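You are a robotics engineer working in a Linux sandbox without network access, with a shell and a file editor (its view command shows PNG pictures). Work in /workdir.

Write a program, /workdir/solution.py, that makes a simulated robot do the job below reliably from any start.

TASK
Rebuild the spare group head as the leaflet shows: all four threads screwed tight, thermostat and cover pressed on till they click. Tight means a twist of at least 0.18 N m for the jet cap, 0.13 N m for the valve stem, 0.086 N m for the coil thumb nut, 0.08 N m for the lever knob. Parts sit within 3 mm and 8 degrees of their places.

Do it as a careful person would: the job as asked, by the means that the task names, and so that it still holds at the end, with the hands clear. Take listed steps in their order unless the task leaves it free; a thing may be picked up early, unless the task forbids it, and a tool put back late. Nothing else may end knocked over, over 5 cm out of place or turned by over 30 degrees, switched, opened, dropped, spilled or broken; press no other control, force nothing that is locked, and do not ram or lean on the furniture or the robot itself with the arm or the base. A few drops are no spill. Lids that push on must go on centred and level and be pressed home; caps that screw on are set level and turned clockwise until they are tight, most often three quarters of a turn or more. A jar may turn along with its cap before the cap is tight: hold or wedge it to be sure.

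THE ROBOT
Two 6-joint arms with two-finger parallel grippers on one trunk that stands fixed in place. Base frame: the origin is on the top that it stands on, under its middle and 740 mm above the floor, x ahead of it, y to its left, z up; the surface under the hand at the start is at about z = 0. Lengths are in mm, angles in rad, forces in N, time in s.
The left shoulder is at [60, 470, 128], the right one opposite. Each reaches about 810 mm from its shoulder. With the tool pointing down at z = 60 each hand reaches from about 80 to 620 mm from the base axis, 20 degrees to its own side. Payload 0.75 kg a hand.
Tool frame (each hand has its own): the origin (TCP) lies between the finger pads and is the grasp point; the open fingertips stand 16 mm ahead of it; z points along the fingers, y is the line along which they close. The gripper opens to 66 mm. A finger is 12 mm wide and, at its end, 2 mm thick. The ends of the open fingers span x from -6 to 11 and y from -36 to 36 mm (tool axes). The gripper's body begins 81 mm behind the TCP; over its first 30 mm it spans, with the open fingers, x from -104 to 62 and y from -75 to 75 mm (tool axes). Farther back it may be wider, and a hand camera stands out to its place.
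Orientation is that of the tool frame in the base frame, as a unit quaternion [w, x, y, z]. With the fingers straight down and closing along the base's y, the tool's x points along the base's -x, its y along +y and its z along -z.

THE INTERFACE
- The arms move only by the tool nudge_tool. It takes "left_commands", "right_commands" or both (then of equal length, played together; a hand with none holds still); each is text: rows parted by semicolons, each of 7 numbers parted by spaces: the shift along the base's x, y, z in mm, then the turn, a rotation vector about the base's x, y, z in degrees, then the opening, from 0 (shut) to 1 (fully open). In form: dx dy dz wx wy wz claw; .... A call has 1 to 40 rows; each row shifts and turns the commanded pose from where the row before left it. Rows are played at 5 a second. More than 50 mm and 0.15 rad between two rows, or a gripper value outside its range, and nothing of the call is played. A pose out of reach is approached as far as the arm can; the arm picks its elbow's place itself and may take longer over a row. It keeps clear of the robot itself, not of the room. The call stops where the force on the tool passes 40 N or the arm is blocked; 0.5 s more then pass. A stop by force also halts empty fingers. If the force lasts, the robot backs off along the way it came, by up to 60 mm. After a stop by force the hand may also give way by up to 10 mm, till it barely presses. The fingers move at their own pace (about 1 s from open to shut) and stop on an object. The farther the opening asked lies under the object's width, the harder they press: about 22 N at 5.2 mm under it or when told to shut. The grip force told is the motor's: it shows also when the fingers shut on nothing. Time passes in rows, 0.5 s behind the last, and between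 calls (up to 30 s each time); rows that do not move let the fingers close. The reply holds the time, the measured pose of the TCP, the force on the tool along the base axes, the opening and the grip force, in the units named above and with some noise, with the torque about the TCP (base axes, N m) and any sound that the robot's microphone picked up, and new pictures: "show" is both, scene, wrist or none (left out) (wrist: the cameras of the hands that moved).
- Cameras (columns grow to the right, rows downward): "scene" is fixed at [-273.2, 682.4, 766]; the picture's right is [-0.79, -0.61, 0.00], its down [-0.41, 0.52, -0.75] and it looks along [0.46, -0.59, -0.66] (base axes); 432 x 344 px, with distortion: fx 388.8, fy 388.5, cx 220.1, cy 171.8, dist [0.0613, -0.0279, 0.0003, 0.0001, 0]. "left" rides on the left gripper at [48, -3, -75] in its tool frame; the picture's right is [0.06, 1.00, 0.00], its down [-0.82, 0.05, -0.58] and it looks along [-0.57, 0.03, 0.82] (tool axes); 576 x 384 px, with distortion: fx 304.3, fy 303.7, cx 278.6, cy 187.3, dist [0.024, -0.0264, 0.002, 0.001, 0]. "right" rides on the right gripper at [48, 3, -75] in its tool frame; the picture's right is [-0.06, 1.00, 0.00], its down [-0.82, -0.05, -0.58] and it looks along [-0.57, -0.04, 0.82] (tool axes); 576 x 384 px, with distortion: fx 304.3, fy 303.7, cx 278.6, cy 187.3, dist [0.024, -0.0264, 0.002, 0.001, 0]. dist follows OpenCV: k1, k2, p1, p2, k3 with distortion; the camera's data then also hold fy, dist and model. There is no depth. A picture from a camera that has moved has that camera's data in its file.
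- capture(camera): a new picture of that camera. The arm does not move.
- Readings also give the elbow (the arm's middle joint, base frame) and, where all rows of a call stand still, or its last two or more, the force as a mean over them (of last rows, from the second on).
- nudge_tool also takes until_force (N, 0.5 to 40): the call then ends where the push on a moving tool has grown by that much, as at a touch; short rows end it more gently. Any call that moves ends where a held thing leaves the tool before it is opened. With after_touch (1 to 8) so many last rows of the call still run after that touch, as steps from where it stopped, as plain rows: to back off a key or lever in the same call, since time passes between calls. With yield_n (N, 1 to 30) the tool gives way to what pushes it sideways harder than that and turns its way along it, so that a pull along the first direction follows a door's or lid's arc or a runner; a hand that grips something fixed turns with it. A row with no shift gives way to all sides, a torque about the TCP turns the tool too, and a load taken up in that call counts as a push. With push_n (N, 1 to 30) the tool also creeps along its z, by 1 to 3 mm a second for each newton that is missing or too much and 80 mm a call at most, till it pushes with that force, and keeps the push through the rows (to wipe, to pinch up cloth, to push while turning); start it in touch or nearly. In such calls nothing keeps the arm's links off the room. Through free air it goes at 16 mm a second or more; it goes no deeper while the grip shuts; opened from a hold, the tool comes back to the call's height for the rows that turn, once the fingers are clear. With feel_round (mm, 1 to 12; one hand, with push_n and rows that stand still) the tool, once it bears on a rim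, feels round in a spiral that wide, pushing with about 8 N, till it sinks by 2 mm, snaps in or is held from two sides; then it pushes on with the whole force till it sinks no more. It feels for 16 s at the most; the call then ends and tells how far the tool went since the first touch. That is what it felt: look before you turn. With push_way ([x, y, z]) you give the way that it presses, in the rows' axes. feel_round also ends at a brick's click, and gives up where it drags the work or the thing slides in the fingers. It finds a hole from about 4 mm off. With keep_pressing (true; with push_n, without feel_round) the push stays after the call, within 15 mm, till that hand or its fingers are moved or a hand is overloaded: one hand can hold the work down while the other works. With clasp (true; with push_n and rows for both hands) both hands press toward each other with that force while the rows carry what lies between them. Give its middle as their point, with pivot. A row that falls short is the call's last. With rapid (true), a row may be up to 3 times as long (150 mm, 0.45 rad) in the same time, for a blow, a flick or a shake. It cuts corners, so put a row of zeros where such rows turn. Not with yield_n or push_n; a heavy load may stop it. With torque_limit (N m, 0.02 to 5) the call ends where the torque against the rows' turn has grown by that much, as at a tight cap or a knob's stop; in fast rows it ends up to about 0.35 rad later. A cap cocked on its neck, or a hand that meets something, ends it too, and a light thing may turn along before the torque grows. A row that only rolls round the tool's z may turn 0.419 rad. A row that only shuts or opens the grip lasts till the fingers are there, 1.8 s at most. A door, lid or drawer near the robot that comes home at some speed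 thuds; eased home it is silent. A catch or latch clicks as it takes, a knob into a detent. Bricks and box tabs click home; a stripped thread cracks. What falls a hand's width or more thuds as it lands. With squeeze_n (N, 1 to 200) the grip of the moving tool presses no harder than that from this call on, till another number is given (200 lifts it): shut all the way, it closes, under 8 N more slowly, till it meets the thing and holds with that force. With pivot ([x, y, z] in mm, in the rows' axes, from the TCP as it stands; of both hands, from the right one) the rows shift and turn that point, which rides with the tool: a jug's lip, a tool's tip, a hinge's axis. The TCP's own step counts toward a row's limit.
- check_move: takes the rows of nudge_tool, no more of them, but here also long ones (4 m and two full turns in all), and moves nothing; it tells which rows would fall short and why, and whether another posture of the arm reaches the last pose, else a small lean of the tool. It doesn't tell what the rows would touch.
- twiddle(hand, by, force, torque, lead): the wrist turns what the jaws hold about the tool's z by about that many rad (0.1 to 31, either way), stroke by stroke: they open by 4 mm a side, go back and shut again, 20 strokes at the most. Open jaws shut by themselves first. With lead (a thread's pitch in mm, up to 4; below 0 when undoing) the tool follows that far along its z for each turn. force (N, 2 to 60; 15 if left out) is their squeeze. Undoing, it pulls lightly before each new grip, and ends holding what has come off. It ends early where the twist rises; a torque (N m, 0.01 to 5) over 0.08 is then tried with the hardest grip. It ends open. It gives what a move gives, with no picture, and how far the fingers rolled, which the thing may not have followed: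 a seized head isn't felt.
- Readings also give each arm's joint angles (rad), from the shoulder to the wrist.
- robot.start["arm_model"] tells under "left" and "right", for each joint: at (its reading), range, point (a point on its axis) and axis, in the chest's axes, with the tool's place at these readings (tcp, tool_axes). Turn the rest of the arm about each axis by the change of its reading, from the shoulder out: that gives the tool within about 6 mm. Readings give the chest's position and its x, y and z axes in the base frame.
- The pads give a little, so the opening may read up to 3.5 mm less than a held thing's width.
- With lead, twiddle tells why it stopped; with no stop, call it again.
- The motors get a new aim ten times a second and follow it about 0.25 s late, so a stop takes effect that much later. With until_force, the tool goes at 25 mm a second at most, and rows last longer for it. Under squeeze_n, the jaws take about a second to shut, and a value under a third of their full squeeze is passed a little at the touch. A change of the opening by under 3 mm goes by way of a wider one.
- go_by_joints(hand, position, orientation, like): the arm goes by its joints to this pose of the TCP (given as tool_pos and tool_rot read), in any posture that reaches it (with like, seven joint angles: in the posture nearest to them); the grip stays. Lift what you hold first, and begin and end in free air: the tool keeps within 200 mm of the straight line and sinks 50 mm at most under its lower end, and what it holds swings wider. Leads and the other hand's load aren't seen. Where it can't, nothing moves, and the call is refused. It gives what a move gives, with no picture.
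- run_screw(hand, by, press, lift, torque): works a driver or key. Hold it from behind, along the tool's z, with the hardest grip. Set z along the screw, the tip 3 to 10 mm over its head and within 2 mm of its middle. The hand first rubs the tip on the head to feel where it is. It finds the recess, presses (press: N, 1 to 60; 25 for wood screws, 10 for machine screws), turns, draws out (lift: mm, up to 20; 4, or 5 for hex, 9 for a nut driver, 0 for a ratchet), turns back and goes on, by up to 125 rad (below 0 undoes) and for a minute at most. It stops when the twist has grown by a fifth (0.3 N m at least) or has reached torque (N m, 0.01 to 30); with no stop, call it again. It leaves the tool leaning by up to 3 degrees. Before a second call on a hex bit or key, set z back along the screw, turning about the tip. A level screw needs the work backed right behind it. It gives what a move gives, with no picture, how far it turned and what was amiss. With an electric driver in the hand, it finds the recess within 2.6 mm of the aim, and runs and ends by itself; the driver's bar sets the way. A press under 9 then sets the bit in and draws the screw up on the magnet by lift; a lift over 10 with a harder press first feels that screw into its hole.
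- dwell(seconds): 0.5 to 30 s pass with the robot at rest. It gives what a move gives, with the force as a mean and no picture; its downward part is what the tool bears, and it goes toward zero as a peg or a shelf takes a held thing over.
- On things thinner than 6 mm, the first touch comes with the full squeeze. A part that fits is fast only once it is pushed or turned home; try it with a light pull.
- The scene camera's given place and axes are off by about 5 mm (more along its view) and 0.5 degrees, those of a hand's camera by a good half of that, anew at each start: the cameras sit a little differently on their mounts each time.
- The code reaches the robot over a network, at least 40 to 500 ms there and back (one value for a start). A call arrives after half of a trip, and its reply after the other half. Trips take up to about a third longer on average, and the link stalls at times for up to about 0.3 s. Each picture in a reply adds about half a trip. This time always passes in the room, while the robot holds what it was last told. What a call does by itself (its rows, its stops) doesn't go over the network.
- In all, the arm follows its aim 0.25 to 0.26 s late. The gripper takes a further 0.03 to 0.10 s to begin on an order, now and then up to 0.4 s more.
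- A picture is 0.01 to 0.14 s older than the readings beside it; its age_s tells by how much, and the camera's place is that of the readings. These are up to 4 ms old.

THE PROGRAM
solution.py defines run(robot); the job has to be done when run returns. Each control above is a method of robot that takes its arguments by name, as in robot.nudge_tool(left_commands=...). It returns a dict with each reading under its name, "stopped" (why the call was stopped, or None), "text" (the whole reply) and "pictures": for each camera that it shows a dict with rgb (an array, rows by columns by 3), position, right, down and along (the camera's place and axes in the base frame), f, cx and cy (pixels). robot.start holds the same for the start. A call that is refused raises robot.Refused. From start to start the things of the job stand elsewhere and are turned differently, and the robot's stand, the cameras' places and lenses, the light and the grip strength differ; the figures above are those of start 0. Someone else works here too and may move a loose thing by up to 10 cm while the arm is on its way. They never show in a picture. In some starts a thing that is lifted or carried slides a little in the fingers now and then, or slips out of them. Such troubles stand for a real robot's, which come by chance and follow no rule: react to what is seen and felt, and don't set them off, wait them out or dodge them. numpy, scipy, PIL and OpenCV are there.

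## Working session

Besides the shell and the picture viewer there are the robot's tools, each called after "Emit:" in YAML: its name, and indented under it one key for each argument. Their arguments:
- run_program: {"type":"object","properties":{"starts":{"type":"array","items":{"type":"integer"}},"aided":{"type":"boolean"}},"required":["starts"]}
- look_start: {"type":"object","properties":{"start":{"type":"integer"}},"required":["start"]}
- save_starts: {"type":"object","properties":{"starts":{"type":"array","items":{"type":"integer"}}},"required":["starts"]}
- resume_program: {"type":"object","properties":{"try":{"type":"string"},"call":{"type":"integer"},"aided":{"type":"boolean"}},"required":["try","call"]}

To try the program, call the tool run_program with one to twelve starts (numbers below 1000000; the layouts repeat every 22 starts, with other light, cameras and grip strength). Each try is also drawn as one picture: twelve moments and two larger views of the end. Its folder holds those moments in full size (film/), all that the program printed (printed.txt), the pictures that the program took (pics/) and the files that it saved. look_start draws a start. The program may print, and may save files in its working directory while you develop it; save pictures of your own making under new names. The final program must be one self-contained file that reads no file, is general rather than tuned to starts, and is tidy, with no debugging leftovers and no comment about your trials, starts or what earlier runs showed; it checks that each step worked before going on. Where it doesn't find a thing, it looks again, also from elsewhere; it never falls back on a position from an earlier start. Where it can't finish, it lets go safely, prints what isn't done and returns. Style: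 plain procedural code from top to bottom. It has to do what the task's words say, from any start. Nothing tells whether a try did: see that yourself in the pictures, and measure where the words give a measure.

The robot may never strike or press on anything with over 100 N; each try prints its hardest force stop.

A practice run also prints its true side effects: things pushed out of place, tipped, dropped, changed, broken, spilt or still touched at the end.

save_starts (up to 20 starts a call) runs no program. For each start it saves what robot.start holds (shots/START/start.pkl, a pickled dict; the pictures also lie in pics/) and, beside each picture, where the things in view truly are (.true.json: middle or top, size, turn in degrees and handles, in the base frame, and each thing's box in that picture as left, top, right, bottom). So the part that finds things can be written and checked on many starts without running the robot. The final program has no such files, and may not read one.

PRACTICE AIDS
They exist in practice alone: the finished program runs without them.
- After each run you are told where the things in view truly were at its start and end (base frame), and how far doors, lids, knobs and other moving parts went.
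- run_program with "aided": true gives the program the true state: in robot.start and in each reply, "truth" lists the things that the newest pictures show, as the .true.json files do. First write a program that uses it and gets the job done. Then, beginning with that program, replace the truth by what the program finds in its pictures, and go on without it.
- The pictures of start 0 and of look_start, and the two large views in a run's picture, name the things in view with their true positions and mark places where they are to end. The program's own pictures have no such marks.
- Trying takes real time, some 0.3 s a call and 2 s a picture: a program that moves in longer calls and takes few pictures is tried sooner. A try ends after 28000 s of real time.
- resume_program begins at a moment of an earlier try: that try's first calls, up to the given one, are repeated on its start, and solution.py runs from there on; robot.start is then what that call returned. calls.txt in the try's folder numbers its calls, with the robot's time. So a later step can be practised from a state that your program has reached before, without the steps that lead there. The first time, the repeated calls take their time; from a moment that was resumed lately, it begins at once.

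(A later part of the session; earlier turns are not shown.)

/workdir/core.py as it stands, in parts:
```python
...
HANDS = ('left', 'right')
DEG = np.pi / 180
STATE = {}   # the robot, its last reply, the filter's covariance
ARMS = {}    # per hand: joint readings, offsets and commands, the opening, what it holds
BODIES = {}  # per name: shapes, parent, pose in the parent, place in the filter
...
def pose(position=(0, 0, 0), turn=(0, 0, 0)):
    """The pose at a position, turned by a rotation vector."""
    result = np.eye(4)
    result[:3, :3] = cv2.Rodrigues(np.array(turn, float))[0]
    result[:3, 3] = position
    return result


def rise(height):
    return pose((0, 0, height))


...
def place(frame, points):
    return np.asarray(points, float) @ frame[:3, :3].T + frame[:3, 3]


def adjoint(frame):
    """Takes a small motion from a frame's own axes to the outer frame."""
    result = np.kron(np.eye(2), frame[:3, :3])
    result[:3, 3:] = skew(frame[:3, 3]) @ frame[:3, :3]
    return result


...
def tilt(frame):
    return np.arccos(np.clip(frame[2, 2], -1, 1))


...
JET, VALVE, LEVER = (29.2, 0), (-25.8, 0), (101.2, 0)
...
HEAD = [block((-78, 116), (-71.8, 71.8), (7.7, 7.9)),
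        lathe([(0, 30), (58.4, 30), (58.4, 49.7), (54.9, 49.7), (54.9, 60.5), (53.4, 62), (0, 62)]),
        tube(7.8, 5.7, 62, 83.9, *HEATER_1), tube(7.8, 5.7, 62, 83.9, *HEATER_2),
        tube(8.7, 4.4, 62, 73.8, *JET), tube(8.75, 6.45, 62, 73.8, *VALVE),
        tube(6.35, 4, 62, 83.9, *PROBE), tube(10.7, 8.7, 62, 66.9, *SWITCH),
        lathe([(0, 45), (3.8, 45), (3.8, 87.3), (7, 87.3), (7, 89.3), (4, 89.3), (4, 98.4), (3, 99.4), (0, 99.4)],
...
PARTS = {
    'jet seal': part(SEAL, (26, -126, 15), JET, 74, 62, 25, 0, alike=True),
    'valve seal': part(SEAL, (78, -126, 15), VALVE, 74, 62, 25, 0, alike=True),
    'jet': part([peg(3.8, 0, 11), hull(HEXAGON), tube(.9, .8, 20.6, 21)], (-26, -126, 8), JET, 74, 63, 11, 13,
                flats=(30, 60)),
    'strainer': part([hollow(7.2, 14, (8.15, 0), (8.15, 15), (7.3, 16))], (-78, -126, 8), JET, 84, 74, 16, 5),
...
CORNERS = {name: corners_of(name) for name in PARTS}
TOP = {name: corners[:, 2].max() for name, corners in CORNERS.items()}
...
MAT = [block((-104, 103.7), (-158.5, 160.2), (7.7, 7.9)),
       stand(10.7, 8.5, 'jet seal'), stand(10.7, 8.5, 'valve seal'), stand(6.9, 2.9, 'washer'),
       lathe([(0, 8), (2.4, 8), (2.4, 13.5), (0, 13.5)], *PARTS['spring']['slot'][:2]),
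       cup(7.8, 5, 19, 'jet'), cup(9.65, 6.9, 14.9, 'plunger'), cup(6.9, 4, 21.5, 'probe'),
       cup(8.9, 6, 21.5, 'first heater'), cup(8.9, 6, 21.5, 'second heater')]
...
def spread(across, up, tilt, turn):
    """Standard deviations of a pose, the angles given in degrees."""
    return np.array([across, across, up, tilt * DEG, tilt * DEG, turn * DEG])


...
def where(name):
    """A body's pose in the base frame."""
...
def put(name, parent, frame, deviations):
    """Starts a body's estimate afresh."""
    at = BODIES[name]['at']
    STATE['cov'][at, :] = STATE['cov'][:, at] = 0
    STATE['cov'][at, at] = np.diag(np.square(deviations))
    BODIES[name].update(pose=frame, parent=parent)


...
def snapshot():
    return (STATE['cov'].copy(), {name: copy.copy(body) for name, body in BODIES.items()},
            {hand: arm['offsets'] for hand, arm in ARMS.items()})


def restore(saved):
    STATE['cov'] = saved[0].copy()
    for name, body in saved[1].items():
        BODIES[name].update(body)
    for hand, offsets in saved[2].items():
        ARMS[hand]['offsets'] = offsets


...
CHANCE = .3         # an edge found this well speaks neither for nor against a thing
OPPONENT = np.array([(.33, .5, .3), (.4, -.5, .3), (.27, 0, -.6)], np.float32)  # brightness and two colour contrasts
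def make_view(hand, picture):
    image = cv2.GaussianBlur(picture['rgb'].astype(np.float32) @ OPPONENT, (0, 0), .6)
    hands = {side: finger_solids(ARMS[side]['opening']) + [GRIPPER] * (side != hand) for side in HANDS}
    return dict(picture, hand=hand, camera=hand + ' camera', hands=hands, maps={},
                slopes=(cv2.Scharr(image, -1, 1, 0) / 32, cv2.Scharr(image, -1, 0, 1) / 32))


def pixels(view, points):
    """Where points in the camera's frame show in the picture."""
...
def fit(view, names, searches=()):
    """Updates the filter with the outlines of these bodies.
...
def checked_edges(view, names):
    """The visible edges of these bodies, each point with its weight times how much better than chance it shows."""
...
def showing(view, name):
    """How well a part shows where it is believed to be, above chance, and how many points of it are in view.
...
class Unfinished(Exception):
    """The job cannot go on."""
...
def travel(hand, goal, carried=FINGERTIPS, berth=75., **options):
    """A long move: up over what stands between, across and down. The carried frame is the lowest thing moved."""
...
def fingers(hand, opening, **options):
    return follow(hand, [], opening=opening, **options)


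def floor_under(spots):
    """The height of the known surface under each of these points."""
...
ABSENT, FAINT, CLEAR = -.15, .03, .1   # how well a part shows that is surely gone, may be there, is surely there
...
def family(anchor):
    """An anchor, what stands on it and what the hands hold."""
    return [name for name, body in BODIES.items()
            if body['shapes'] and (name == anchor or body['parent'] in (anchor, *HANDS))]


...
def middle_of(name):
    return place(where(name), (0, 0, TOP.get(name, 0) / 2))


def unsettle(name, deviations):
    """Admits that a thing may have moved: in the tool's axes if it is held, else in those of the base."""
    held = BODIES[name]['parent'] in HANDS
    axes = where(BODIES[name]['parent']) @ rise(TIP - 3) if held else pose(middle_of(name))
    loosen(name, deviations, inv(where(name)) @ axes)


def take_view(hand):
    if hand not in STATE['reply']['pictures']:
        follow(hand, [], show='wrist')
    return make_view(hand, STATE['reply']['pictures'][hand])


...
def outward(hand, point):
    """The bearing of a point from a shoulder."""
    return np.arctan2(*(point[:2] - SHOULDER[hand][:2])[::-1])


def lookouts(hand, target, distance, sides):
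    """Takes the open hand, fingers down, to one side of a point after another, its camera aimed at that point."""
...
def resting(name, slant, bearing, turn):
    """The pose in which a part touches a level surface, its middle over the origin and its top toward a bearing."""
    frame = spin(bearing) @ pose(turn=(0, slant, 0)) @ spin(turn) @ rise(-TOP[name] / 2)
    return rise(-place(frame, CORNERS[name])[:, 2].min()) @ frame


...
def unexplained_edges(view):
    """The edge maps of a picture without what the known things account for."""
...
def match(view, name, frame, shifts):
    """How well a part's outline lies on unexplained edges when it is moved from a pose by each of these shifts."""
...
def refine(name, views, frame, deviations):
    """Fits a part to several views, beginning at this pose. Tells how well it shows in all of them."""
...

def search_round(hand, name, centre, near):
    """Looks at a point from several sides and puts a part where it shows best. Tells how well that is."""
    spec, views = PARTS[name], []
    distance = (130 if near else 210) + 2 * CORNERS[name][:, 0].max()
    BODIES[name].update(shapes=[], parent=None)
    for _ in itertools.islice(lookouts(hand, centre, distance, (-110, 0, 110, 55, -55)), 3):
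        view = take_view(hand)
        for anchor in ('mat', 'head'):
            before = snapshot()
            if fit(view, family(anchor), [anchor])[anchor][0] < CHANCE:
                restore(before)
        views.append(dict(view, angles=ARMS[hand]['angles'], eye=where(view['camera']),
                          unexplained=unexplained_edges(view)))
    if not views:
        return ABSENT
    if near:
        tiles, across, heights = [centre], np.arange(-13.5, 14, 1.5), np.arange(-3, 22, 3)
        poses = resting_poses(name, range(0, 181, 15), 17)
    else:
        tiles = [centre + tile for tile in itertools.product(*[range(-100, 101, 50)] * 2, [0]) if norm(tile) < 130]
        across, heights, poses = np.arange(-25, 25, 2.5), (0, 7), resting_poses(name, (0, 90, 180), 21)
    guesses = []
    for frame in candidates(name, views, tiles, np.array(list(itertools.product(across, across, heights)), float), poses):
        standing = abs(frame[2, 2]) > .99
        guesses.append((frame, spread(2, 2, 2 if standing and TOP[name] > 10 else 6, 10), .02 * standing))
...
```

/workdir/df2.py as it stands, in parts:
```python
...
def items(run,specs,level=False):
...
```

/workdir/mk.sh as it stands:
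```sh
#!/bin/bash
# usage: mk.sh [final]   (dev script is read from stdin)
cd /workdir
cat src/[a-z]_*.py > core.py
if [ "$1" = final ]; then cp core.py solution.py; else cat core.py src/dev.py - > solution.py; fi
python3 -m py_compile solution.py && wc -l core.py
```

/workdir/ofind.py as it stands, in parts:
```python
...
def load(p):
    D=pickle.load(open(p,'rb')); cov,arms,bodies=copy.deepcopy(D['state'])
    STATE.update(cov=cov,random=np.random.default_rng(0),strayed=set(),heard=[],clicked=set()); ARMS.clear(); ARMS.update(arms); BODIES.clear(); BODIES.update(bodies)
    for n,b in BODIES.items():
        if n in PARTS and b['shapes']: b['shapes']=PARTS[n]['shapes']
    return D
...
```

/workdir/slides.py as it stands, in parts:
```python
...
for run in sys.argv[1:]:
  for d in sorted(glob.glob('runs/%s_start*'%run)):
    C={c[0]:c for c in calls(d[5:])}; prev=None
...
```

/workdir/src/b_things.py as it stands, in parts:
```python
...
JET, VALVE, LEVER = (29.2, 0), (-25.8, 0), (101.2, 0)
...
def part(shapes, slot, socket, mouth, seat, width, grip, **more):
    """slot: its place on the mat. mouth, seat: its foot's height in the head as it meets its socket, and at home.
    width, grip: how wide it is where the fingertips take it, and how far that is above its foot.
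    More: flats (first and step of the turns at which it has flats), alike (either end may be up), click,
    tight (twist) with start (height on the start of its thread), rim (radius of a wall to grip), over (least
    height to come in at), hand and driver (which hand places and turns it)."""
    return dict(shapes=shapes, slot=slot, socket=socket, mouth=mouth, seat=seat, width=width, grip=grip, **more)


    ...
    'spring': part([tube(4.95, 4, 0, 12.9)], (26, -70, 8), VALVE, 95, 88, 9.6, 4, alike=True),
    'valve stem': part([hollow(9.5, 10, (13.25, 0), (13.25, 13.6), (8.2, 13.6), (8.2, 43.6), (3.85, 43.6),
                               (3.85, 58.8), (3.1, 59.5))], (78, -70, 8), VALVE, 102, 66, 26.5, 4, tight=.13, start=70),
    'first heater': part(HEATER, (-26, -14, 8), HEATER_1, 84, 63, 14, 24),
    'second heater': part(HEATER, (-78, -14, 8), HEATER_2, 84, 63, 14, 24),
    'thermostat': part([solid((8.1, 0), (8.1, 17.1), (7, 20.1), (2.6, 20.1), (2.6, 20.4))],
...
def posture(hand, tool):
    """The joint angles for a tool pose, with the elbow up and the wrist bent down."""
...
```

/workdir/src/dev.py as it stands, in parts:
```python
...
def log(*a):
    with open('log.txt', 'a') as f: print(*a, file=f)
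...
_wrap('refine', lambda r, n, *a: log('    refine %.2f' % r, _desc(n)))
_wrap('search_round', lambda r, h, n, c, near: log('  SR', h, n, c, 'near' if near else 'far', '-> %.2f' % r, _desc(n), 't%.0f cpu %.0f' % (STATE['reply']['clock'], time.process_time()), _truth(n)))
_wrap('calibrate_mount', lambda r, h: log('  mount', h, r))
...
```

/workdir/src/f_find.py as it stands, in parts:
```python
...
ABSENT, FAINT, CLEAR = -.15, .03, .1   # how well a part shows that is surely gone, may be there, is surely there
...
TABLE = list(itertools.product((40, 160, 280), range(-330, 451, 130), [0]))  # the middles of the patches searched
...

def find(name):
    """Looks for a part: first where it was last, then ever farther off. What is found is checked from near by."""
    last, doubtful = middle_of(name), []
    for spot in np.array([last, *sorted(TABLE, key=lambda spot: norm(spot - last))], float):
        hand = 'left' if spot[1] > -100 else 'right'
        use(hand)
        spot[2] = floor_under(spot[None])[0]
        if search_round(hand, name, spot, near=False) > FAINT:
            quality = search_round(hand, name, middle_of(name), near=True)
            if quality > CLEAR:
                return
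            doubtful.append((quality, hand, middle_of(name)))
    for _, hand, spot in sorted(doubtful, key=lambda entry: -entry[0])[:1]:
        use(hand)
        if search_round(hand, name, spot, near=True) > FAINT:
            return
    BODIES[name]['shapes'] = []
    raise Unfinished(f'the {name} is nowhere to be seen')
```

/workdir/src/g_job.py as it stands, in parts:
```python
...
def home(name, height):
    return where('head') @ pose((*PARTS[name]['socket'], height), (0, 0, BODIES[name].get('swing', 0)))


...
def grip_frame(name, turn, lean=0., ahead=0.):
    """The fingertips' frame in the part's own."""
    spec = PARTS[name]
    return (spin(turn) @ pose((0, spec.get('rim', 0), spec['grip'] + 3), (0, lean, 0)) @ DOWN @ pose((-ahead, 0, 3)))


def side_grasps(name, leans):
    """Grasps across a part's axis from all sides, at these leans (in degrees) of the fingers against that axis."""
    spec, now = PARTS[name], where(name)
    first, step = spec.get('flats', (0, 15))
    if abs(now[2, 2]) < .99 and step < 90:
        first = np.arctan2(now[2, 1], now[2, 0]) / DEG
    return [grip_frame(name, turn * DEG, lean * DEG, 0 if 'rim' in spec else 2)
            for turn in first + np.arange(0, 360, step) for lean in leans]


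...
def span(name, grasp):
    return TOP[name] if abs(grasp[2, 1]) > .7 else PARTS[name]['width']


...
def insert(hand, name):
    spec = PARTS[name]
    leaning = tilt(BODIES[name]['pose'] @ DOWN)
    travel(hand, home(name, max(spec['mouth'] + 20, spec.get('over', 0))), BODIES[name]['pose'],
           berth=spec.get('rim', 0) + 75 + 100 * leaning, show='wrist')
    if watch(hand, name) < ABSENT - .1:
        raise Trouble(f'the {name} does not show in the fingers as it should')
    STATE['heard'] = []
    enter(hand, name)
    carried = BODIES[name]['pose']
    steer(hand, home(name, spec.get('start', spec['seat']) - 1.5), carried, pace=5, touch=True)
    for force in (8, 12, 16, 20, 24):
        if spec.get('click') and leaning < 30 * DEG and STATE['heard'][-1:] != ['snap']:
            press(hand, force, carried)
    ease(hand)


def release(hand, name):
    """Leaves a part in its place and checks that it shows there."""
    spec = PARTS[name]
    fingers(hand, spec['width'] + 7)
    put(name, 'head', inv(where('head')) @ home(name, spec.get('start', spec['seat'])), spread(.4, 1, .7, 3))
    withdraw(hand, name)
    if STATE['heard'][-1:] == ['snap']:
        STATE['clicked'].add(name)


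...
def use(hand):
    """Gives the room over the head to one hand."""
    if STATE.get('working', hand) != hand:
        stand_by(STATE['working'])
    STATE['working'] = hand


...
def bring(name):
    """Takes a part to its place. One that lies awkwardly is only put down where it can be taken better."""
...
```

```bash
cd /workdir && cat > osr.py <<'E'
# offline harness for search_round on the look pickles of a run
import pickle,glob,re,sys,time,numpy as np,core
from core import *
np.set_printoptions(suppress=True,precision=2,linewidth=200)
def _where(n):
    if n is None: return np.eye(4)
    h=n.split()[0]
    if h in HANDS: return ARMS[h]['angles'][n!=h]
    return BODIES[n]['pose']
def _dep(n):
    r=np.zeros((6,6))
    if n is not None and BODIES[n]['at'] is not None: r[:,BODIES[n]['at']]=adjoint(_where(n))
    return r
def _correct(ch):
    for b in BODIES.values():
        if b['at'] is not None: b['pose']=b['pose']@pose(*ch[b['at']].reshape(2,3))
core.where=_where; core.dependence=_dep; core.correct=_correct; where=_where
def rounds(run):
    looks={}; out=[]; absent=set()
    for l in open('runs/%s/log.txt'%run):
        m=re.match(r' LOOK (\d+) call (\d+)',l)
        if m: looks[int(m.group(2))]='runs/%s/look%03d.pkl'%(run,int(m.group(1)))
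        if l.startswith('== find'): looks={}
        m=re.match(r'## Unfinished: the ([a-z ]+) is nowhere',l)
        if m: absent=absent|{m.group(1)}
        m=re.match(r'  SR (\w+) ([a-z ]+) \[(.*?)\] (\w+) -> (\S+) at \[(.*?)\] tilt (\d+) axis \[(.*?)\] t(\d+) cpu \d+ (.*)',l)
        if m:
            h,n,c,k,q,p,t,ax,T,tr=m.groups(); f=lambda s:np.array(s.split(),float)
            out.append(dict(run=run,i=len(out),hand=h,name=n,centre=f(c),near=k=='near',q=float(q),foot=f(p),axis=f(ax),truth=eval(tr),files=list(looks.values()),absent=absent)); looks={}
    return out
def setup(R):
    Ds=[pickle.load(open(f,'rb')) for f in R['files']]; D=Ds[-1]; BODIES.clear(); ARMS.clear()
    STATE.update(cov=np.eye(6)*1e-10,random=np.random.default_rng(0),strayed=set(),clicked=set())
    for n,p in D['poses'].items(): BODIES[n]=dict(pose=p,parent=D['parents'][n],at=None,shapes=[] if n in R['absent'] else PARTS[n]['shapes'] if n in PARTS else dict(head=HEAD,mat=MAT).get(n,[]))
    BODIES[R['name']].update(at=slice(0,6),shapes=[],parent=None)
    for h in HANDS: ARMS[h]=dict(opening=66,offsets=0,angles=(D['poses'][h],D['poses'][h+' camera']))
    views=[]; h=R['hand']; a='mat' if R['centre'][1]>130 else 'head'
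    for d in Ds:
        T=D['poses'][a]@inv(d['poses'][a]); ARMS[h]['angles']=(T@d['poses'][h],T@d['poses'][h+' camera'])
        v=make_view(h,d['view']); views.append(dict(v,angles=ARMS[h]['angles'],eye=where(v['camera']),unexplained=unexplained_edges(v)))
    return views
def frame_of(R):
    z=R['axis']/norm(R['axis']); v=np.cross([0,0,1],z); return pose(R['foot'],v/(norm(v)+1e-9)*np.arccos(z[2]) if norm(v)>1e-3 else (np.pi*(z[2]<0),0,0))
def tile(view,n,r=42,dots=True,S=220):
    ARMS[view['hand']]['angles']=view['angles']; own=checked_edges(view,[n]); u,v=pixels(view,place(inv(view['eye']),middle_of(n))).astype(int)
    u,v=np.clip(u,0,575),np.clip(v,0,383)
    im=cv2.copyMakeBorder(view['rgb'][...,::-1],r,r,r,r,0); im=cv2.resize(im[v:v+2*r,u:u+2*r],(S,S),interpolation=cv2.INTER_CUBIC); s=S/2/r
    if dots:
        for p,g in zip(own['spots'],own['gain']): cv2.circle(im,tuple(((p-(u-r,v-r)+.5)*s).astype(int)),1,(0,255,0) if g>0 else (255,0,255),-1)
    return im
if __name__=='__main__':
    rows=[]
    for a in sys.argv[1:]:
        run,name,i=a.split(':'); R=[r for r in rounds(run) if r['name'].split()[-1]==name and r['near']][int(i)] if i[0]!='f' else [r for r in rounds(run) if r['name'].split()[-1]==name and not r['near']][int(i[1:])]
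        V=setup(R); n=R['name']; q=refine(n,V,frame_of(R),spread(1,1,3,30)); print(a,R['q'],round(q,2),R['foot'],[round(showing(v,n)[0],2) for v in V if ARMS[v['hand']].update(angles=v['angles']) is None])
        V=(V*3)[:3]; rows.append(np.hstack([tile(v,n,22+int(max(TOP[n],2*CORNERS[n][:,0].max())*.6),d) for v in V for d in(0,1)]))
    cv2.imwrite('v/a.png',np.vstack(rows))
E
./mk.sh final; export OPENBLAS_NUM_THREADS=1; python3 dv.py 023_start55 | tail -1 | tr '|' '\n' | grep -n near | tr '\n' ' ' | cut -c1-900; python3 osr.py 023_start54:jet:1 023_start54:strainer:1 023_start44:heater:1 023_start49:spring:2 023_start55:spring:11
```

```text
1622 core.py
4: l near -0.18 [153,71,91]/2 T[108,210,13]/90  6: l near 0.05 [157,72,74]/7 T[108,210,13]/90  8: l near -0.14 [167,81,61]/87 T[108,210,13]/90  10: l near 0.04 [156,74,76]/4 T[108,210,13]/90  12: l near 0.01 [156,73,76]/3 T[108,210,13]/90  14: l near -0.01 [325,117,17]/69 T[108,210,13]/90  16: l near 0.04 [156,73,76]/4 T[108,210,13]/90  18: l near -0.15 [-60,-24,11]/85 T[108,210,13]/90  19: (13 miss) l near 0.04 [156,72,74]/4 T[108,210,13]/90  25: l near -0.11 [168,76,62]/88 T[108,210,13]/90  26: (1 miss) l near 0.03 [154,75,75]/4 T[108,210,13]/90  28: l near 0.01 [111,201,6]/91 T[108,210,13]/90  30: l near 0.02 [155,75,75]/5 T[108,210,13]/90  32: l near 0.06 [332,138,22]/37 T[108,210,13]/90  34: l near 0.05 [155,75,75]/6 T[108,210,13]/90  36: l near 0.02 [154,74,76]/4 T[108,210,13]/90  38: l near 0.03 [155,73,76]/1 T[108,210,13]/90  40: l near -0.15 [-58,-37,12]/94 T[108,210,13]/90  41:
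023_start54:jet:1 0.06 0.02 [254.13 318.55  12.06] [np.float64(0.11), np.float64(-0.05), np.float64(0.02)]
023_start54:strainer:1 0.02 0.04 [ 51.63 319.94  14.68] [np.float64(0.13), np.float64(0.06), np.float64(-0.0)]
023_start44:heater:1 0.09 0.01 [143.82 167.25   6.56] [np.float64(0.2), np.float64(-0.13), np.float64(-0.08)]
023_start49:spring:2 0.09 0.11 [102.77 161.62  -0.92] [np.float64(0.12), np.float64(0.08), np.float64(0.23)]
023_start55:spring:11 0.01 -0.02 [110.62 201.11   5.95] [np.float64(0.05), np.float64(-0.06), np.float64(-0.05)]
```

View /workdir/v/a.png

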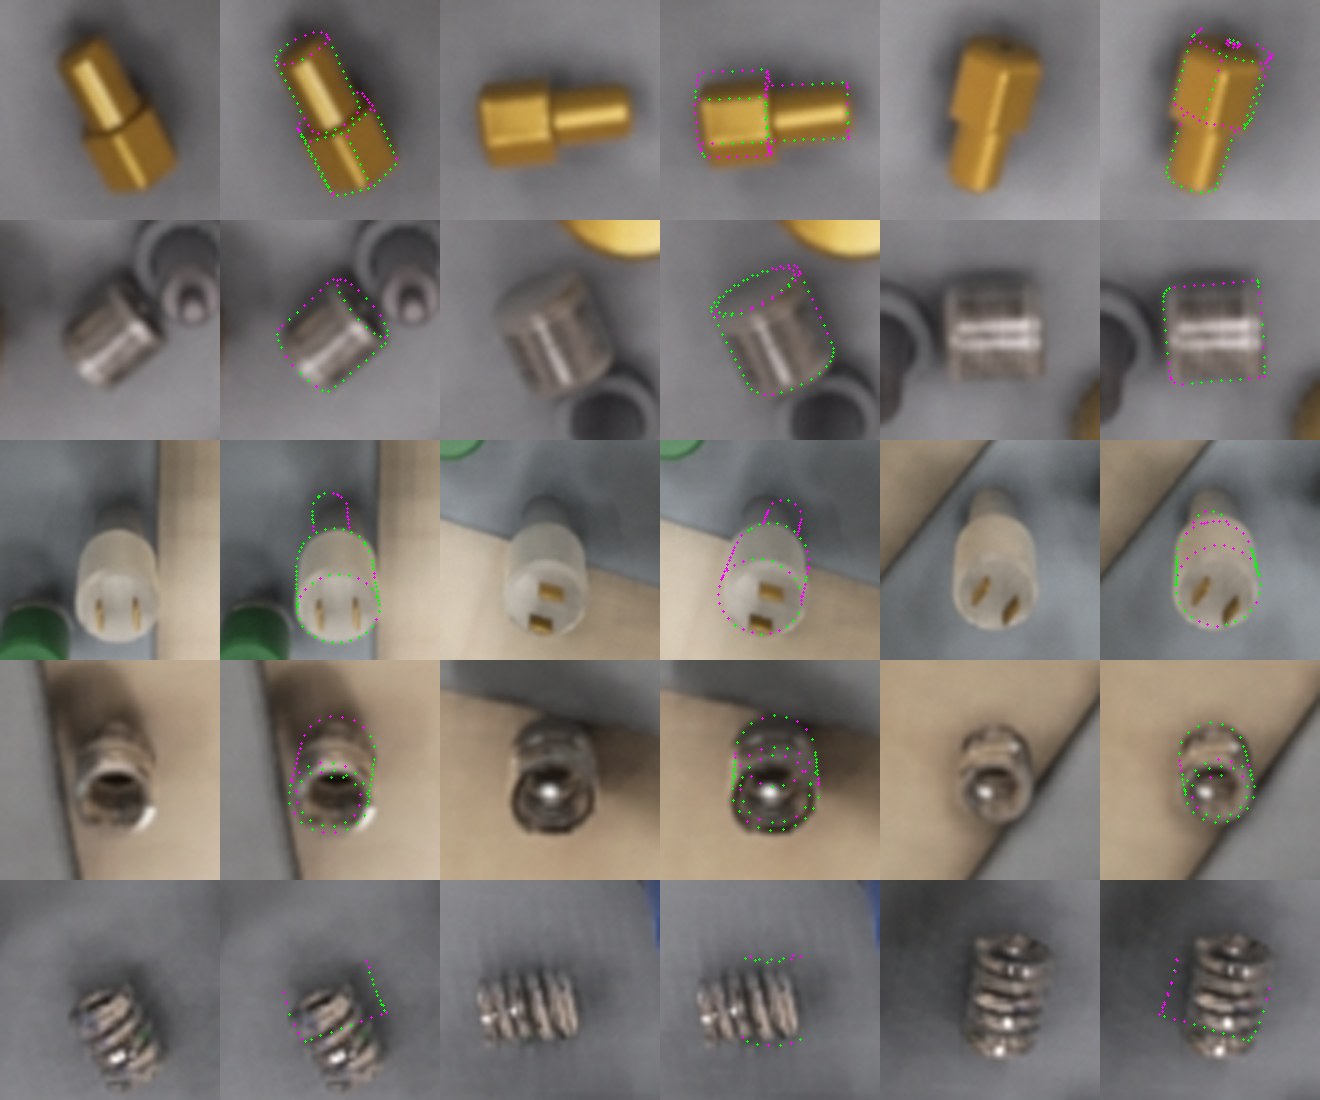

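```bash
cd /workdir && export OPENBLAS_NUM_THREADS=1 && cat > ocache.py <<'E'
# run search_round offline on logged rounds; keep every refined candidate with its label
import osr; from osr import *
def truth_of(R):
    n=R['name']; T=R['truth']
    if n=='jet': T=[t for t in T if 'brass' in t[0]]
    if n=='jet cap': T=[t for t in T if t[0]=='jet cap']
    if 'seal' in n or 'heater' in n:
        others=[middle_of(m) for m in PARTS if m!=n and m.split()[-1]==n.split()[-1]]
        T=[t for t in T if min(norm(np.subtract(t[1],o)) for o in others)>14]
    return T[0] if T else None
def label(n,T):
    d=norm(middle_of(n)-T[1]); a,b=tilt(where(n))/DEG,T[2]
    if PARTS[n].get('alike'): a,b=min(a,180-a),min(b,180-b)
    return 'F' if d>22 else 'T' if d<14 and abs(a-b)<15 else 'P'
def offline(R):
    V=setup(R); n=R['name']; T=truth_of(R); out=[]
    if T is None: return None
    ref=core.refine
    def refine(name,views,*a): q=ref(name,views,*a); out.append((where(n),q,label(n,T))); return q
    core.refine=refine; core.gather=lambda *a: V
    try: q=core.search_round(R['hand'],n,R['centre'],R['near'])
    finally: core.refine=ref
    return dict(R,cands=out,q=q,got=label(n,T),T=T)
if __name__=='__main__':
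    i,m=map(int,sys.argv[1:3]); todo=[]
    for d in sorted(glob.glob('runs/%s_start*'%sys.argv[3])):
        seen=[]
        for R in rounds(d[5:]):
            if R['files'] and R['truth'] and not any(s['name']==R['name'] and s['near']==R['near'] and norm(s['centre']-R['centre'])<15 for s in seen): seen.append(R)
        todo+=[R for k,R in enumerate(seen) if R['near'] or k%3==0 or min(norm(R['centre'][:2]-t[1][:2]) for t in R['truth'])<120]
    res=[]
    for R in todo[i::m]:
        r=offline(R)
        if r: res.append(r); pickle.dump(res,open('/tmp/oc_%s_%d.pkl'%(sys.argv[3],i),'wb'))
        print(len(res),len(todo)//m,flush=True)
E
python3 - <<'E'
p='/workdir/src/f_find.py'; s=open(p).read()
old=s[s.index("def search_round"):s.index("    if near:\n        tiles")]
new='''def gather(hand, centre, distance):
    """Pictures of a point from up to three sides."""
    views = []
    for _ in itertools.islice(lookouts(hand, centre, distance, (-110, 0, 110, 55, -55)), 3):
        view = take_view(hand)
        for anchor in ('mat', 'head'):
            before = snapshot()
            if fit(view, family(anchor), [anchor])[anchor][0] < CHANCE:
                restore(before)
        views.append(dict(view, angles=ARMS[hand]['angles'], eye=where(view['camera']),
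                          unexplained=unexplained_edges(view)))
    return views


def search_round(hand, name, centre, near):
    """Looks at a point from several sides and puts a part where it shows best. Tells how well that is."""
    spec = PARTS[name]
    BODIES[name].update(shapes=[], parent=None)
    views = gather(hand, centre, (130 if near else 210) + 2 * CORNERS[name][:, 0].max())
    if not views:
        return ABSENT
'''
open(p,'w').write(s.replace(old,new))
E
./mk.sh final; mkdir -p /tmp/oc && cp core.py osr.py ocache.py /tmp/oc/ && ln -sfn /workdir/runs /tmp/oc/runs && cd /tmp/oc && (nohup python3 ocache.py 0 2 023 > /tmp/oc0.txt 2>&1 &) ; cd /tmp/oc && (nohup python3 ocache.py 1 2 023 > /tmp/oc1.txt 2>&1 &); sleep 60; tail -n 3 /tmp/oc0.txt /tmp/oc1.txt
```

```text
1628 core.py
==> /tmp/oc0.txt <==
1 75
2 75

==> /tmp/oc1.txt <==
1 75
2 75
3 75
```

```bash
cd /workdir && sed -n '/== pick left lever knob/,/== find/p' runs/023_start46/log.txt | grep -E "DROP|TR" | cut -c1-150; python3 - <<'E'
import cv2,glob,pickle,numpy as np,re
def last(run,name,k):
    import osr
    R=[r for r in osr.rounds(run) if r['name']==name][k]
    return [pickle.load(open(f,'rb'))['view']['rgb'][...,::-1] for f in R['files']]
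a=last('023_start46','lever knob',4); b=last('023_start52','jacket',0); c=last('023_start52','lever knob',2)
ims=[a[0],a[-1],b[0],c[0]]
cv2.imwrite('v/a.png',np.vstack([np.hstack(ims[:2]),np.hstack(ims[2:])]))
E
```

```text
  51 l TR t186 z68.0 err -0.30 -1.49  1.22 rot -0.2  0.0  0.3 lead 0++0-- w54.9 F[0.2, 0.1, 1.0]
DROP lever knob row 14 of 19 from [177.65 -72.1  153.38]Traceback (most recent call last):
  File "<stdin>", line 7, in <module>
IndexError: list index out of range
```

View /workdir/v/a.png

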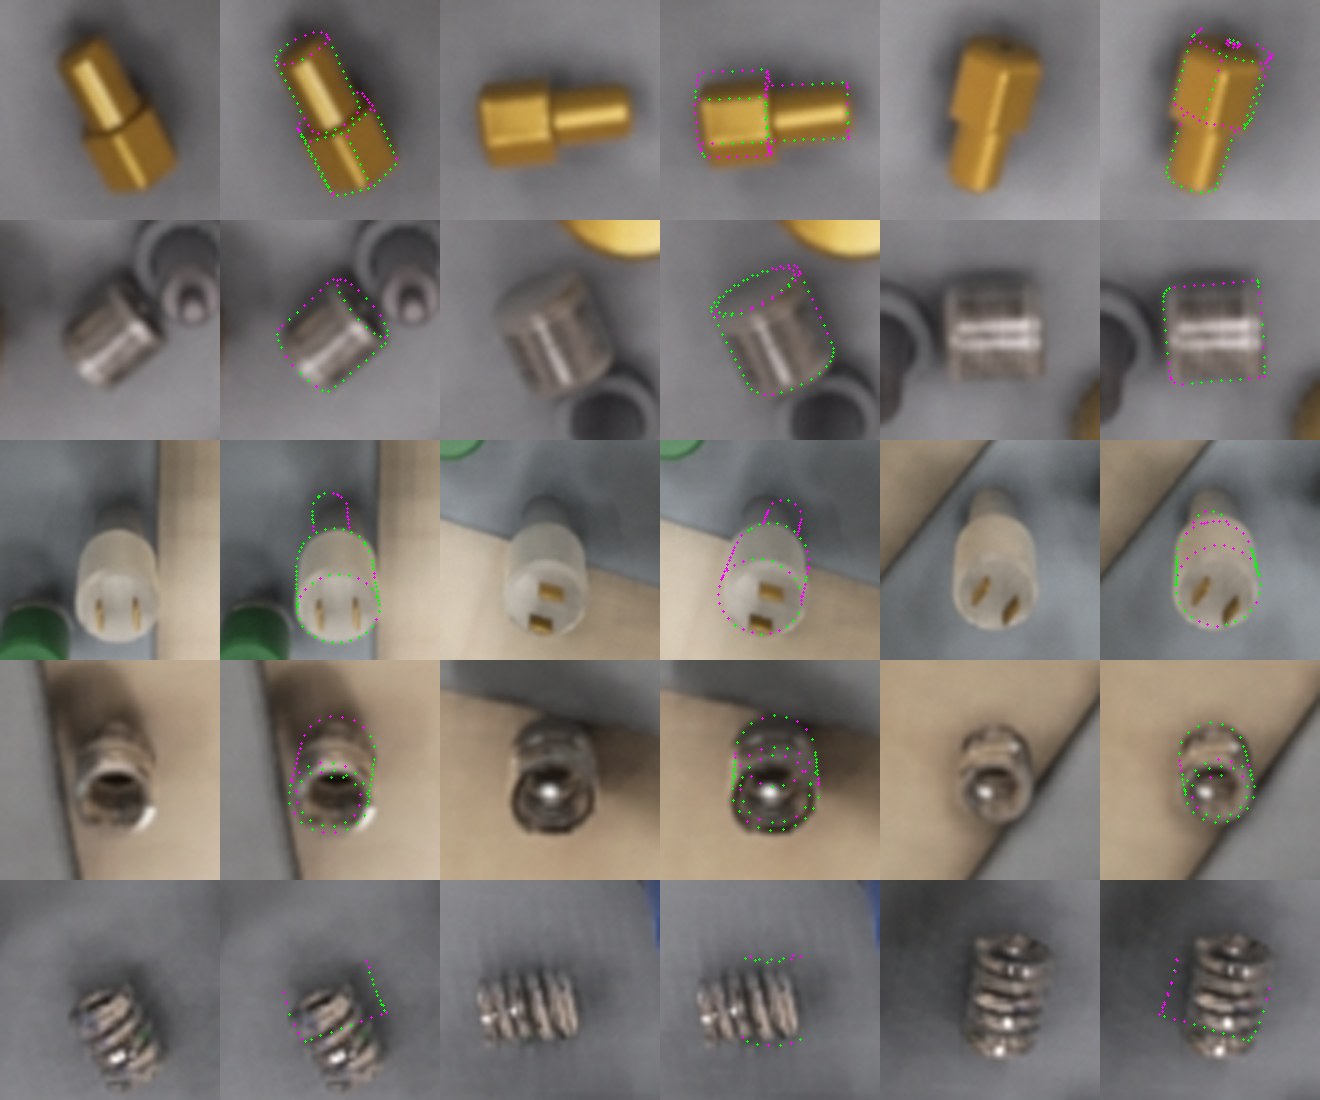

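```bash
cd /workdir && OPENBLAS_NUM_THREADS=1 python3 - <<'E'
import cv2,glob,pickle,numpy as np,re,osr
def last(run,name,k):
    R=[r for r in osr.rounds(run) if r['name']==name and r['files']][k]; print(R['centre'],len(R['files']))
    return [pickle.load(open(f,'rb'))['view']['rgb'][...,::-1] for f in R['files']]
a=last('023_start46','lever knob',3); b=last('023_start52','jacket',0); c=last('023_start52','lever knob',2)
ims=[a[0],a[-1],b[0],c[0]]
cv2.imwrite('v/a.png',np.vstack([np.hstack(ims[:2]),np.hstack(ims[2:])]))
E
```

```text
[160.  60.  62.] 3
[167.43 -12.99  62.  ] 1
[160. -70.   8.] 3
```

View /workdir/v/a.png

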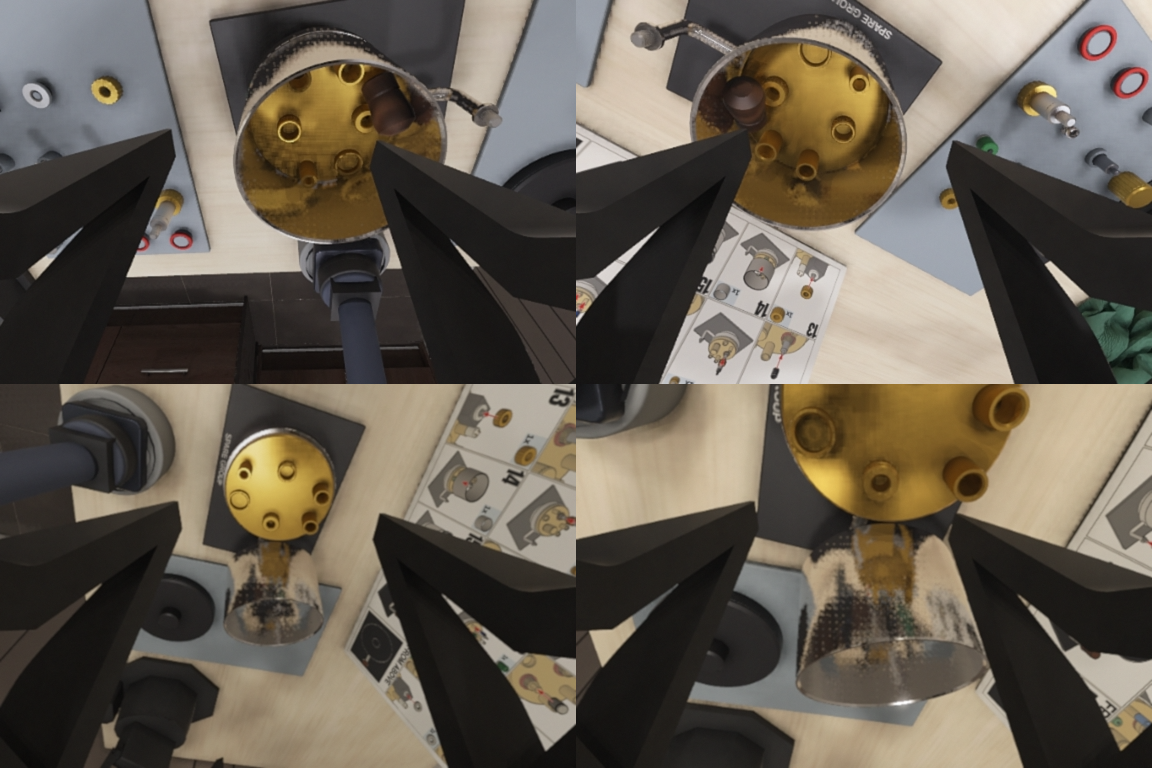

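```bash
cd /workdir && export OPENBLAS_NUM_THREADS=1 && python3 - <<'E'
import re
p='src/b_things.py'; s=open(p).read()
s=s.replace("""(78, -70, 8), VALVE, 102, 66, 26.5, 4, tight=.13, start=70),""","""(78, -70, 8), VALVE, 102, 66, 26.5, 4, tight=.13, start=70,
                       waist=(16.4, 24)),""")
s=s.replace("""    height to come in at), hand and driver (which hand places and turns it).""","""    height to come in at), waist (width and grip of a second hold), hand and driver (who places and turns it).""")
open(p,'w').write(s)
p='src/g_job.py'; s=open(p).read()
s=s.replace("""    return [grip_frame(name, turn * DEG, lean * DEG, 0 if 'rim' in spec else 2)
            for turn in first + np.arange(0, 360, step) for lean in leans]
""","""    grasps = [grip_frame(name, turn * DEG, lean * DEG, 0 if 'rim' in spec else 2)
              for turn in first + np.arange(0, 360, step) for lean in leans]
    if 'waist' in spec and tilt(now) > 20 * DEG:
        return [rise(spec['waist'][1] - spec['grip']) @ grasp for grasp in grasps]
    return grasps
""")
s=s.replace("""    return TOP[name] if abs(grasp[2, 1]) > .7 else PARTS[name]['width']
""","""    \"\"\"How wide a part is between the fingers.\"\"\"
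    spec = PARTS[name]
    if abs(grasp[2, 1]) > .7:
        return TOP[name]
    return spec['waist'][0] if 'waist' in spec and grasp[2, 3] > spec['grip'] + 10 else spec['width']
""")
s=s.replace("""    fingers(hand, spec['width'] + 7)
    put(name, 'head', inv(""","""    fingers(hand, BODIES[name]['span'] + 7)
    put(name, 'head', inv(""")
open(p,'w').write(s)
E
./mk.sh final; cat > oplan.py <<'E'
# offline: costs of plans for a part lying at the clearing / anywhere, with the earlier parts in the head
import pickle,sys,glob,core,time; from core import *
np.set_printoptions(suppress=True,precision=0,linewidth=200)
def load(p):
    cov,st,arms,bodies,_=pickle.load(open(p,'rb')); STATE.update(st,cov=cov); ARMS.update(arms); BODIES.clear(); BODIES.update(bodies)
    for n,b in BODIES.items():
        if n in PARTS: b['shapes']=PARTS[n]['shapes']
def upto(name):
    for n in PARTS:
        if n==name: break
        put(n,'head',pose((*PARTS[n]['socket'],PARTS[n]['seat'])),np.full(6,1e-4))
core.reachable=lambda h,tools: all(posture(h,t)[2]>.65 for t in tools)
LOG=[]
def fake(tag):
    def f(hand,name,*a):
        LOG.append((tag,hand,a)); 
        if tag=='down': put(name,None,a[0],np.full(6,1e-4))
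    return f
core.pick=fake('pick'); core.insert=fake('ins'); core.release=fake('rel'); core.set_down=fake('down'); core.use=lambda h:0
REST={'valve stem':99,'lever knob':84,'jet':90,'plunger':90,'first heater':90,'second heater':90,'probe':90}
def solve_it(name,frame):
    put(name,None,frame,np.full(6,1e-4)); out=[]
    for _ in range(4):
        LOG.clear()
        try: bring(name)
        except Unfinished: return out+['X']
        g=LOG[0][2][0]; out.append('%s%s%.0f'%(LOG[0][1][0],LOG[1][0][0],np.arccos(-g[2,2])/DEG))
        if LOG[1][0]=='ins': return out
        f=where(name); t=tilt(f)/DEG
        if t>20: z=f[:3,2]; m=middle_of(name); put(name,None,pose((*m[:2],floor_under(m[None])[0]))@resting(name,REST.get(name,90)*DEG,np.arctan2(z[1],z[0]),0),np.full(6,1e-4))
    return out+['LOOP']
if __name__=='__main__':
    for run in sys.argv[1].split(','):
      for name in [n for n in PARTS if any(a in n for a in sys.argv[2:])]:
        load(sorted(glob.glob('runs/%s/ck*.pkl'%run))[0]); upto(name); spot=place(where('mat'),(-40,115,8)); res=[]
        for side in(-80,80): res.append('-'.join(solve_it(name,pose(spot)@resting(name,REST.get(name,90)*DEG,outward('left',spot)+side*DEG,0))))
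        print(run,name,res,flush=True)
E
time python3 oplan.py 023_start45,023_start49,023_start53,023_start48 stem
```

```text
1636 core.py
023_start45 valve stem ['li50', 'li50']
023_start49 valve stem ['li50', 'li50']
023_start53 valve stem ['li50', 'li50']
023_start48 valve stem ['li50', 'li50']
real	0m6.188s
user	0m3.692s
sys	0m0.201s
```

```bash
cd /workdir && python3 - <<'E'
p='src/g_job.py'; s=open(p).read()
s=s.replace("""    travel(hand, home(name, max(spec['mouth'] + 20""","""    if spec['socket'] == LEVER and where(name)[1, 3] > where('head')[1, 3]:  # round the open jacket, not over it
        beside = home(name, 150)
        beside[:2, 3] = where('head')[:2, 3] + (105, -45)
        travel(hand, beside, BODIES[name]['pose'])
    travel(hand, home(name, max(spec['mouth'] + 20""")
open(p,'w').write(s)
p='src/f_find.py'; s=open(p).read()
s=s.replace("""def gather(hand, centre, distance):
    \"\"\"Pictures of a point from up to three sides.\"\"\"
    views = []
""","""def gather(centre, distance):
    \"\"\"Pictures of a point from up to three sides.\"\"\"
    hand, views = 'left' if centre[1] > 0 else 'right', []
    use(hand)
""")
s=s.replace("def search_round(hand, name, centre, near):","def search_round(name, centre, near):").replace("views = gather(hand, centre,","views = gather(centre,")
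old=s[s.index("def find(name):"):]
new='''def find(name):
    """Looks for a part: first where it was last, then ever farther off. What is found is checked from near by."""
    last, doubtful = middle_of(name), []
    for spot in np.array([last, *sorted(TABLE, key=lambda spot: norm(spot - last))], float):
        spot[2] = floor_under(spot[None])[0]
        if search_round(name, spot, near=False) > FAINT:
            quality = search_round(name, middle_of(name), near=True)
            if quality > CLEAR:
                return
            doubtful.append((quality, middle_of(name)))
    if not doubtful or search_round(name, max(doubtful, key=lambda entry: entry[0])[1], near=True) < FAINT:
        BODIES[name]['shapes'] = []
        raise Unfinished(f'the {name} is nowhere to be seen')


'''
s=s.replace(old,new); open(p,'w').write(s)
p='src/dev.py'; s=open(p).read()
s=s.replace("lambda r, h, n, c, near: log('  SR', h, n,","lambda r, n, c, near: log('  SR', STATE['working'], n,"); open(p,'w').write(s)
E
sed -i 's/core.search_round(R\[.hand.\],n,/core.search_round(n,/' ocache.py; ./mk.sh final; sleep 540; tail -qn 1 /tmp/oc0.txt /tmp/oc1.txt
```

```text
1638 core.py
38 75
30 75
```

```bash
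cd /workdir && export OPENBLAS_NUM_THREADS=1 && cat > ojudge.py <<'E'
import osr; from osr import *
def blob(view,n):
    im=view.setdefault('im',cv2.GaussianBlur(view['rgb'].astype(np.float32)@OPPONENT,(0,0),.8))
    spots=pixels(view,place(inv(where(view['camera']))@where(n),CORNERS[n])); m=np.zeros(im.shape[:2],np.uint8)
    cv2.fillConvexPoly(m,cv2.convexHull(spots.round().astype(np.int32)),1)
    ring=cv2.dilate(m,np.ones((17,17),np.uint8))>cv2.dilate(m,np.ones((7,7),np.uint8)); a,b=im[m>0],im[ring]
    if len(a)<10 or len(b)<20: return 0,0
    d=np.sort(cdist(a[::len(a)//200+1],b[::len(b)//200+1]),axis=1); k=d.shape[1]//25
    return (d[:,k]**2/(d[:,k]**2+36)).mean(),(d[:,k]**2/(d[:,k]**2+100)).mean()
def feats(n,V,frame):
    BODIES[n]['shapes']=PARTS[n]['shapes']; out=[]
    for v in V:
        ARMS[v['hand']]['angles']=v['angles']; put(n,None,frame,np.full(6,1e-4)); q,a=showing(v,n)
        unsettle(n,spread(.7,.7,.3,.3)); fit(v,[n]); q2,a2=showing(v,n); out.append((q,a,q2,a2,*blob(v,n)))
    return np.array(out)
if __name__=='__main__':
    res=pickle.load(open('/tmp/oc_%s_%s.pkl'%tuple(sys.argv[1:3]),'rb'))
    for r in res:
        V=setup(r); r['feats']=[feats(r['name'],V,c[0]) if c[1]>-.06 or c[2]=='T' else None for c in r['cands']]
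    pickle.dump(res,open('/tmp/oj_%s_%s.pkl'%tuple(sys.argv[1:3]),'wb'))
E
sleep 570; tail -qn 1 /tmp/oc0.txt /tmp/oc1.txt
```

```text
69 75
59 75
```

```bash
cd /workdir && export OPENBLAS_NUM_THREADS=1; for i in $(seq 40); do pgrep -f ocache.py >/dev/null || break; sleep 10; done; tail -qn 1 /tmp/oc0.txt /tmp/oc1.txt
```

```text
74 75
73 75
```

```bash
cd /workdir && export OPENBLAS_NUM_THREADS=1; (timeout 570 python3 ojudge.py 023 0 & timeout 570 python3 ojudge.py 023 1; wait); cat > oan.py <<'E'
import pickle,numpy as np,sys
res=sum((pickle.load(open('/tmp/oj_023_%d.pkl'%i,'rb')) for i in(0,1)),[])
def sc(f,k): return f[:,k]@f[:,k+1]/(f[:,k+1].sum()+50)
for near in(True,False):
    rows={'T':[],'F':[]}
    for r in res:
        if r['near']!=near: continue
        for lab in 'TF':
            c=[(sc(f,0),sc(f,2),np.median(f[:,4]),f[:,4].min(),r['name'],r['run'][-2:],c[0][:3,3].round()) for c,f in zip(r['cands'],r['feats']) if c[2]==lab and f is not None]
            if lab=='T' and c: c=[max(c,key=lambda x:x[1])]
            rows[lab]+=c
    print('near' if near else 'far',len(rows['T']),len(rows['F']))
    for x in sorted(rows['T'],key=lambda x:x[1])[:9]: print('  T %.2f %.2f blob %.2f %.2f'%x[:4],*x[4:])
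    for x in sorted(rows['F'],key=lambda x:-x[1])[:10]: print('  F %.2f %.2f blob %.2f %.2f'%x[:4],*x[4:])
    for lab in 'TF': print(lab,'blob median pct',np.percentile([x[2] for x in rows[lab]],[0,5,25,50,75,95,100]).round(2),'min',np.percentile([x[3] for x in rows[lab]],[0,5,25,50,75,95,100]).round(2))
E
python3 oan.py
```

```text
near 38 22
  T -0.04 0.01 blob 0.48 0.46 spring 55 [105. 212.   7.]
  T 0.05 0.06 blob 0.96 0.95 jet 54 [254. 318.  13.]
  T 0.05 0.06 blob 0.60 0.53 strainer 54 [ 59. 306.  15.]
  T 0.08 0.11 blob 0.69 0.61 first heater 44 [144. 167.   7.]
  T 0.10 0.14 blob 0.60 0.58 spring 49 [103. 161.  -0.]
  T 0.14 0.15 blob 0.81 0.78 probe 50 [116. 192.  16.]
  T 0.13 0.16 blob 0.92 0.91 jet 54 [-73. 308.   5.]
  T 0.17 0.17 blob 0.81 0.79 valve stem 53 [ 68. 188.   8.]
  T 0.18 0.18 blob 0.71 0.64 washer 51 [147. 158.   5.]
  F 0.04 0.06 blob 0.31 0.24 spring 55 [162. 554.   4.]
  F 0.03 0.04 blob 0.32 0.24 spring 55 [162. 554.   3.]
  F 0.02 0.04 blob 0.32 0.25 spring 55 [162. 554.   4.]
  F -0.01 0.03 blob 0.40 0.22 spring 55 [165. 543.   3.]
  F -0.02 0.01 blob 0.52 0.37 spring 55 [334. 124.   3.]
  F -0.02 0.01 blob 0.51 0.39 spring 55 [334. 137.   2.]
  F -0.01 0.01 blob 0.51 0.40 coil 51 [358. 165.  27.]
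  F -0.00 0.00 blob 0.20 0.16 spring 55 [326. 116.  17.]
  F -0.02 -0.00 blob 0.31 0.27 spring 55 [156. 543.   3.]
  F -0.02 -0.00 blob 0.32 0.23 spring 55 [156. 543.   3.]
T blob median pct [0.36 0.51 0.69 0.79 0.84 0.95 0.96] min [0.28 0.4  0.6  0.71 0.81 0.94 0.95]
F blob median pct [0.2  0.2  0.29 0.32 0.48 0.53 0.8 ] min [0.12 0.14 0.22 0.26 0.39 0.52 0.77]
far 46 102
  T -0.10 -0.09 blob 0.44 0.38 jacket 52 [ 198. -126.   12.]
  T -0.02 -0.01 blob 0.36 0.06 coil 45 [261. 306.  34.]
  T -0.03 0.00 blob 0.57 0.53 strainer 54 [ 49. 311.  19.]
  T -0.04 0.02 blob 0.72 0.48 plunger 55 [240. 286.  16.]
  T -0.05 0.03 blob 0.78 0.64 spring 49 [104. 162.  -6.]
  T 0.04 0.04 blob 0.97 0.96 jet 54 [255. 318.  11.]
  T 0.04 0.04 blob 0.72 0.72 jacket 52 [ 194. -126.   11.]
  T 0.01 0.05 blob 0.59 0.59 strainer 54 [ 60. 306.  14.]
  T 0.01 0.06 blob 0.80 0.68 spring 55 [113. 208.  10.]
  F 0.10 0.10 blob 0.78 0.74 probe 50 [ 73. 153.  14.]
  F 0.04 0.04 blob 0.26 0.22 coil 51 [365.  61.  18.]
  F 0.05 0.04 blob 0.17 0.08 spring 49 [386.  66.   4.]
  F 0.02 0.04 blob 0.24 0.22 coil 51 [361.  30.  26.]
  F 0.03 0.04 blob 0.31 0.31 coil 45 [341. 241.  25.]
  F -0.01 0.03 blob 0.66 0.61 jet seal 48 [ 15. 184.   9.]
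  F 0.01 0.03 blob 0.39 0.24 coil 51 [352. 167.  27.]
  F 0.02 0.03 blob 0.46 0.44 spring 49 [346. 119.  12.]
  F 0.03 0.02 blob 0.01 0.00 spring 55 [-74. 160.   4.]
  F 0.01 0.02 blob 0.38 0.29 spring 55 [ 95. 123.   7.]
T blob median pct [0.09 0.41 0.7  0.78 0.85 0.97 0.98] min [0.   0.   0.59 0.68 0.83 0.96 0.97]
F blob median pct [0.   0.   0.07 0.24 0.39 0.68 0.93] min [0.   0.   0.   0.11 0.31 0.6  0.93]
```

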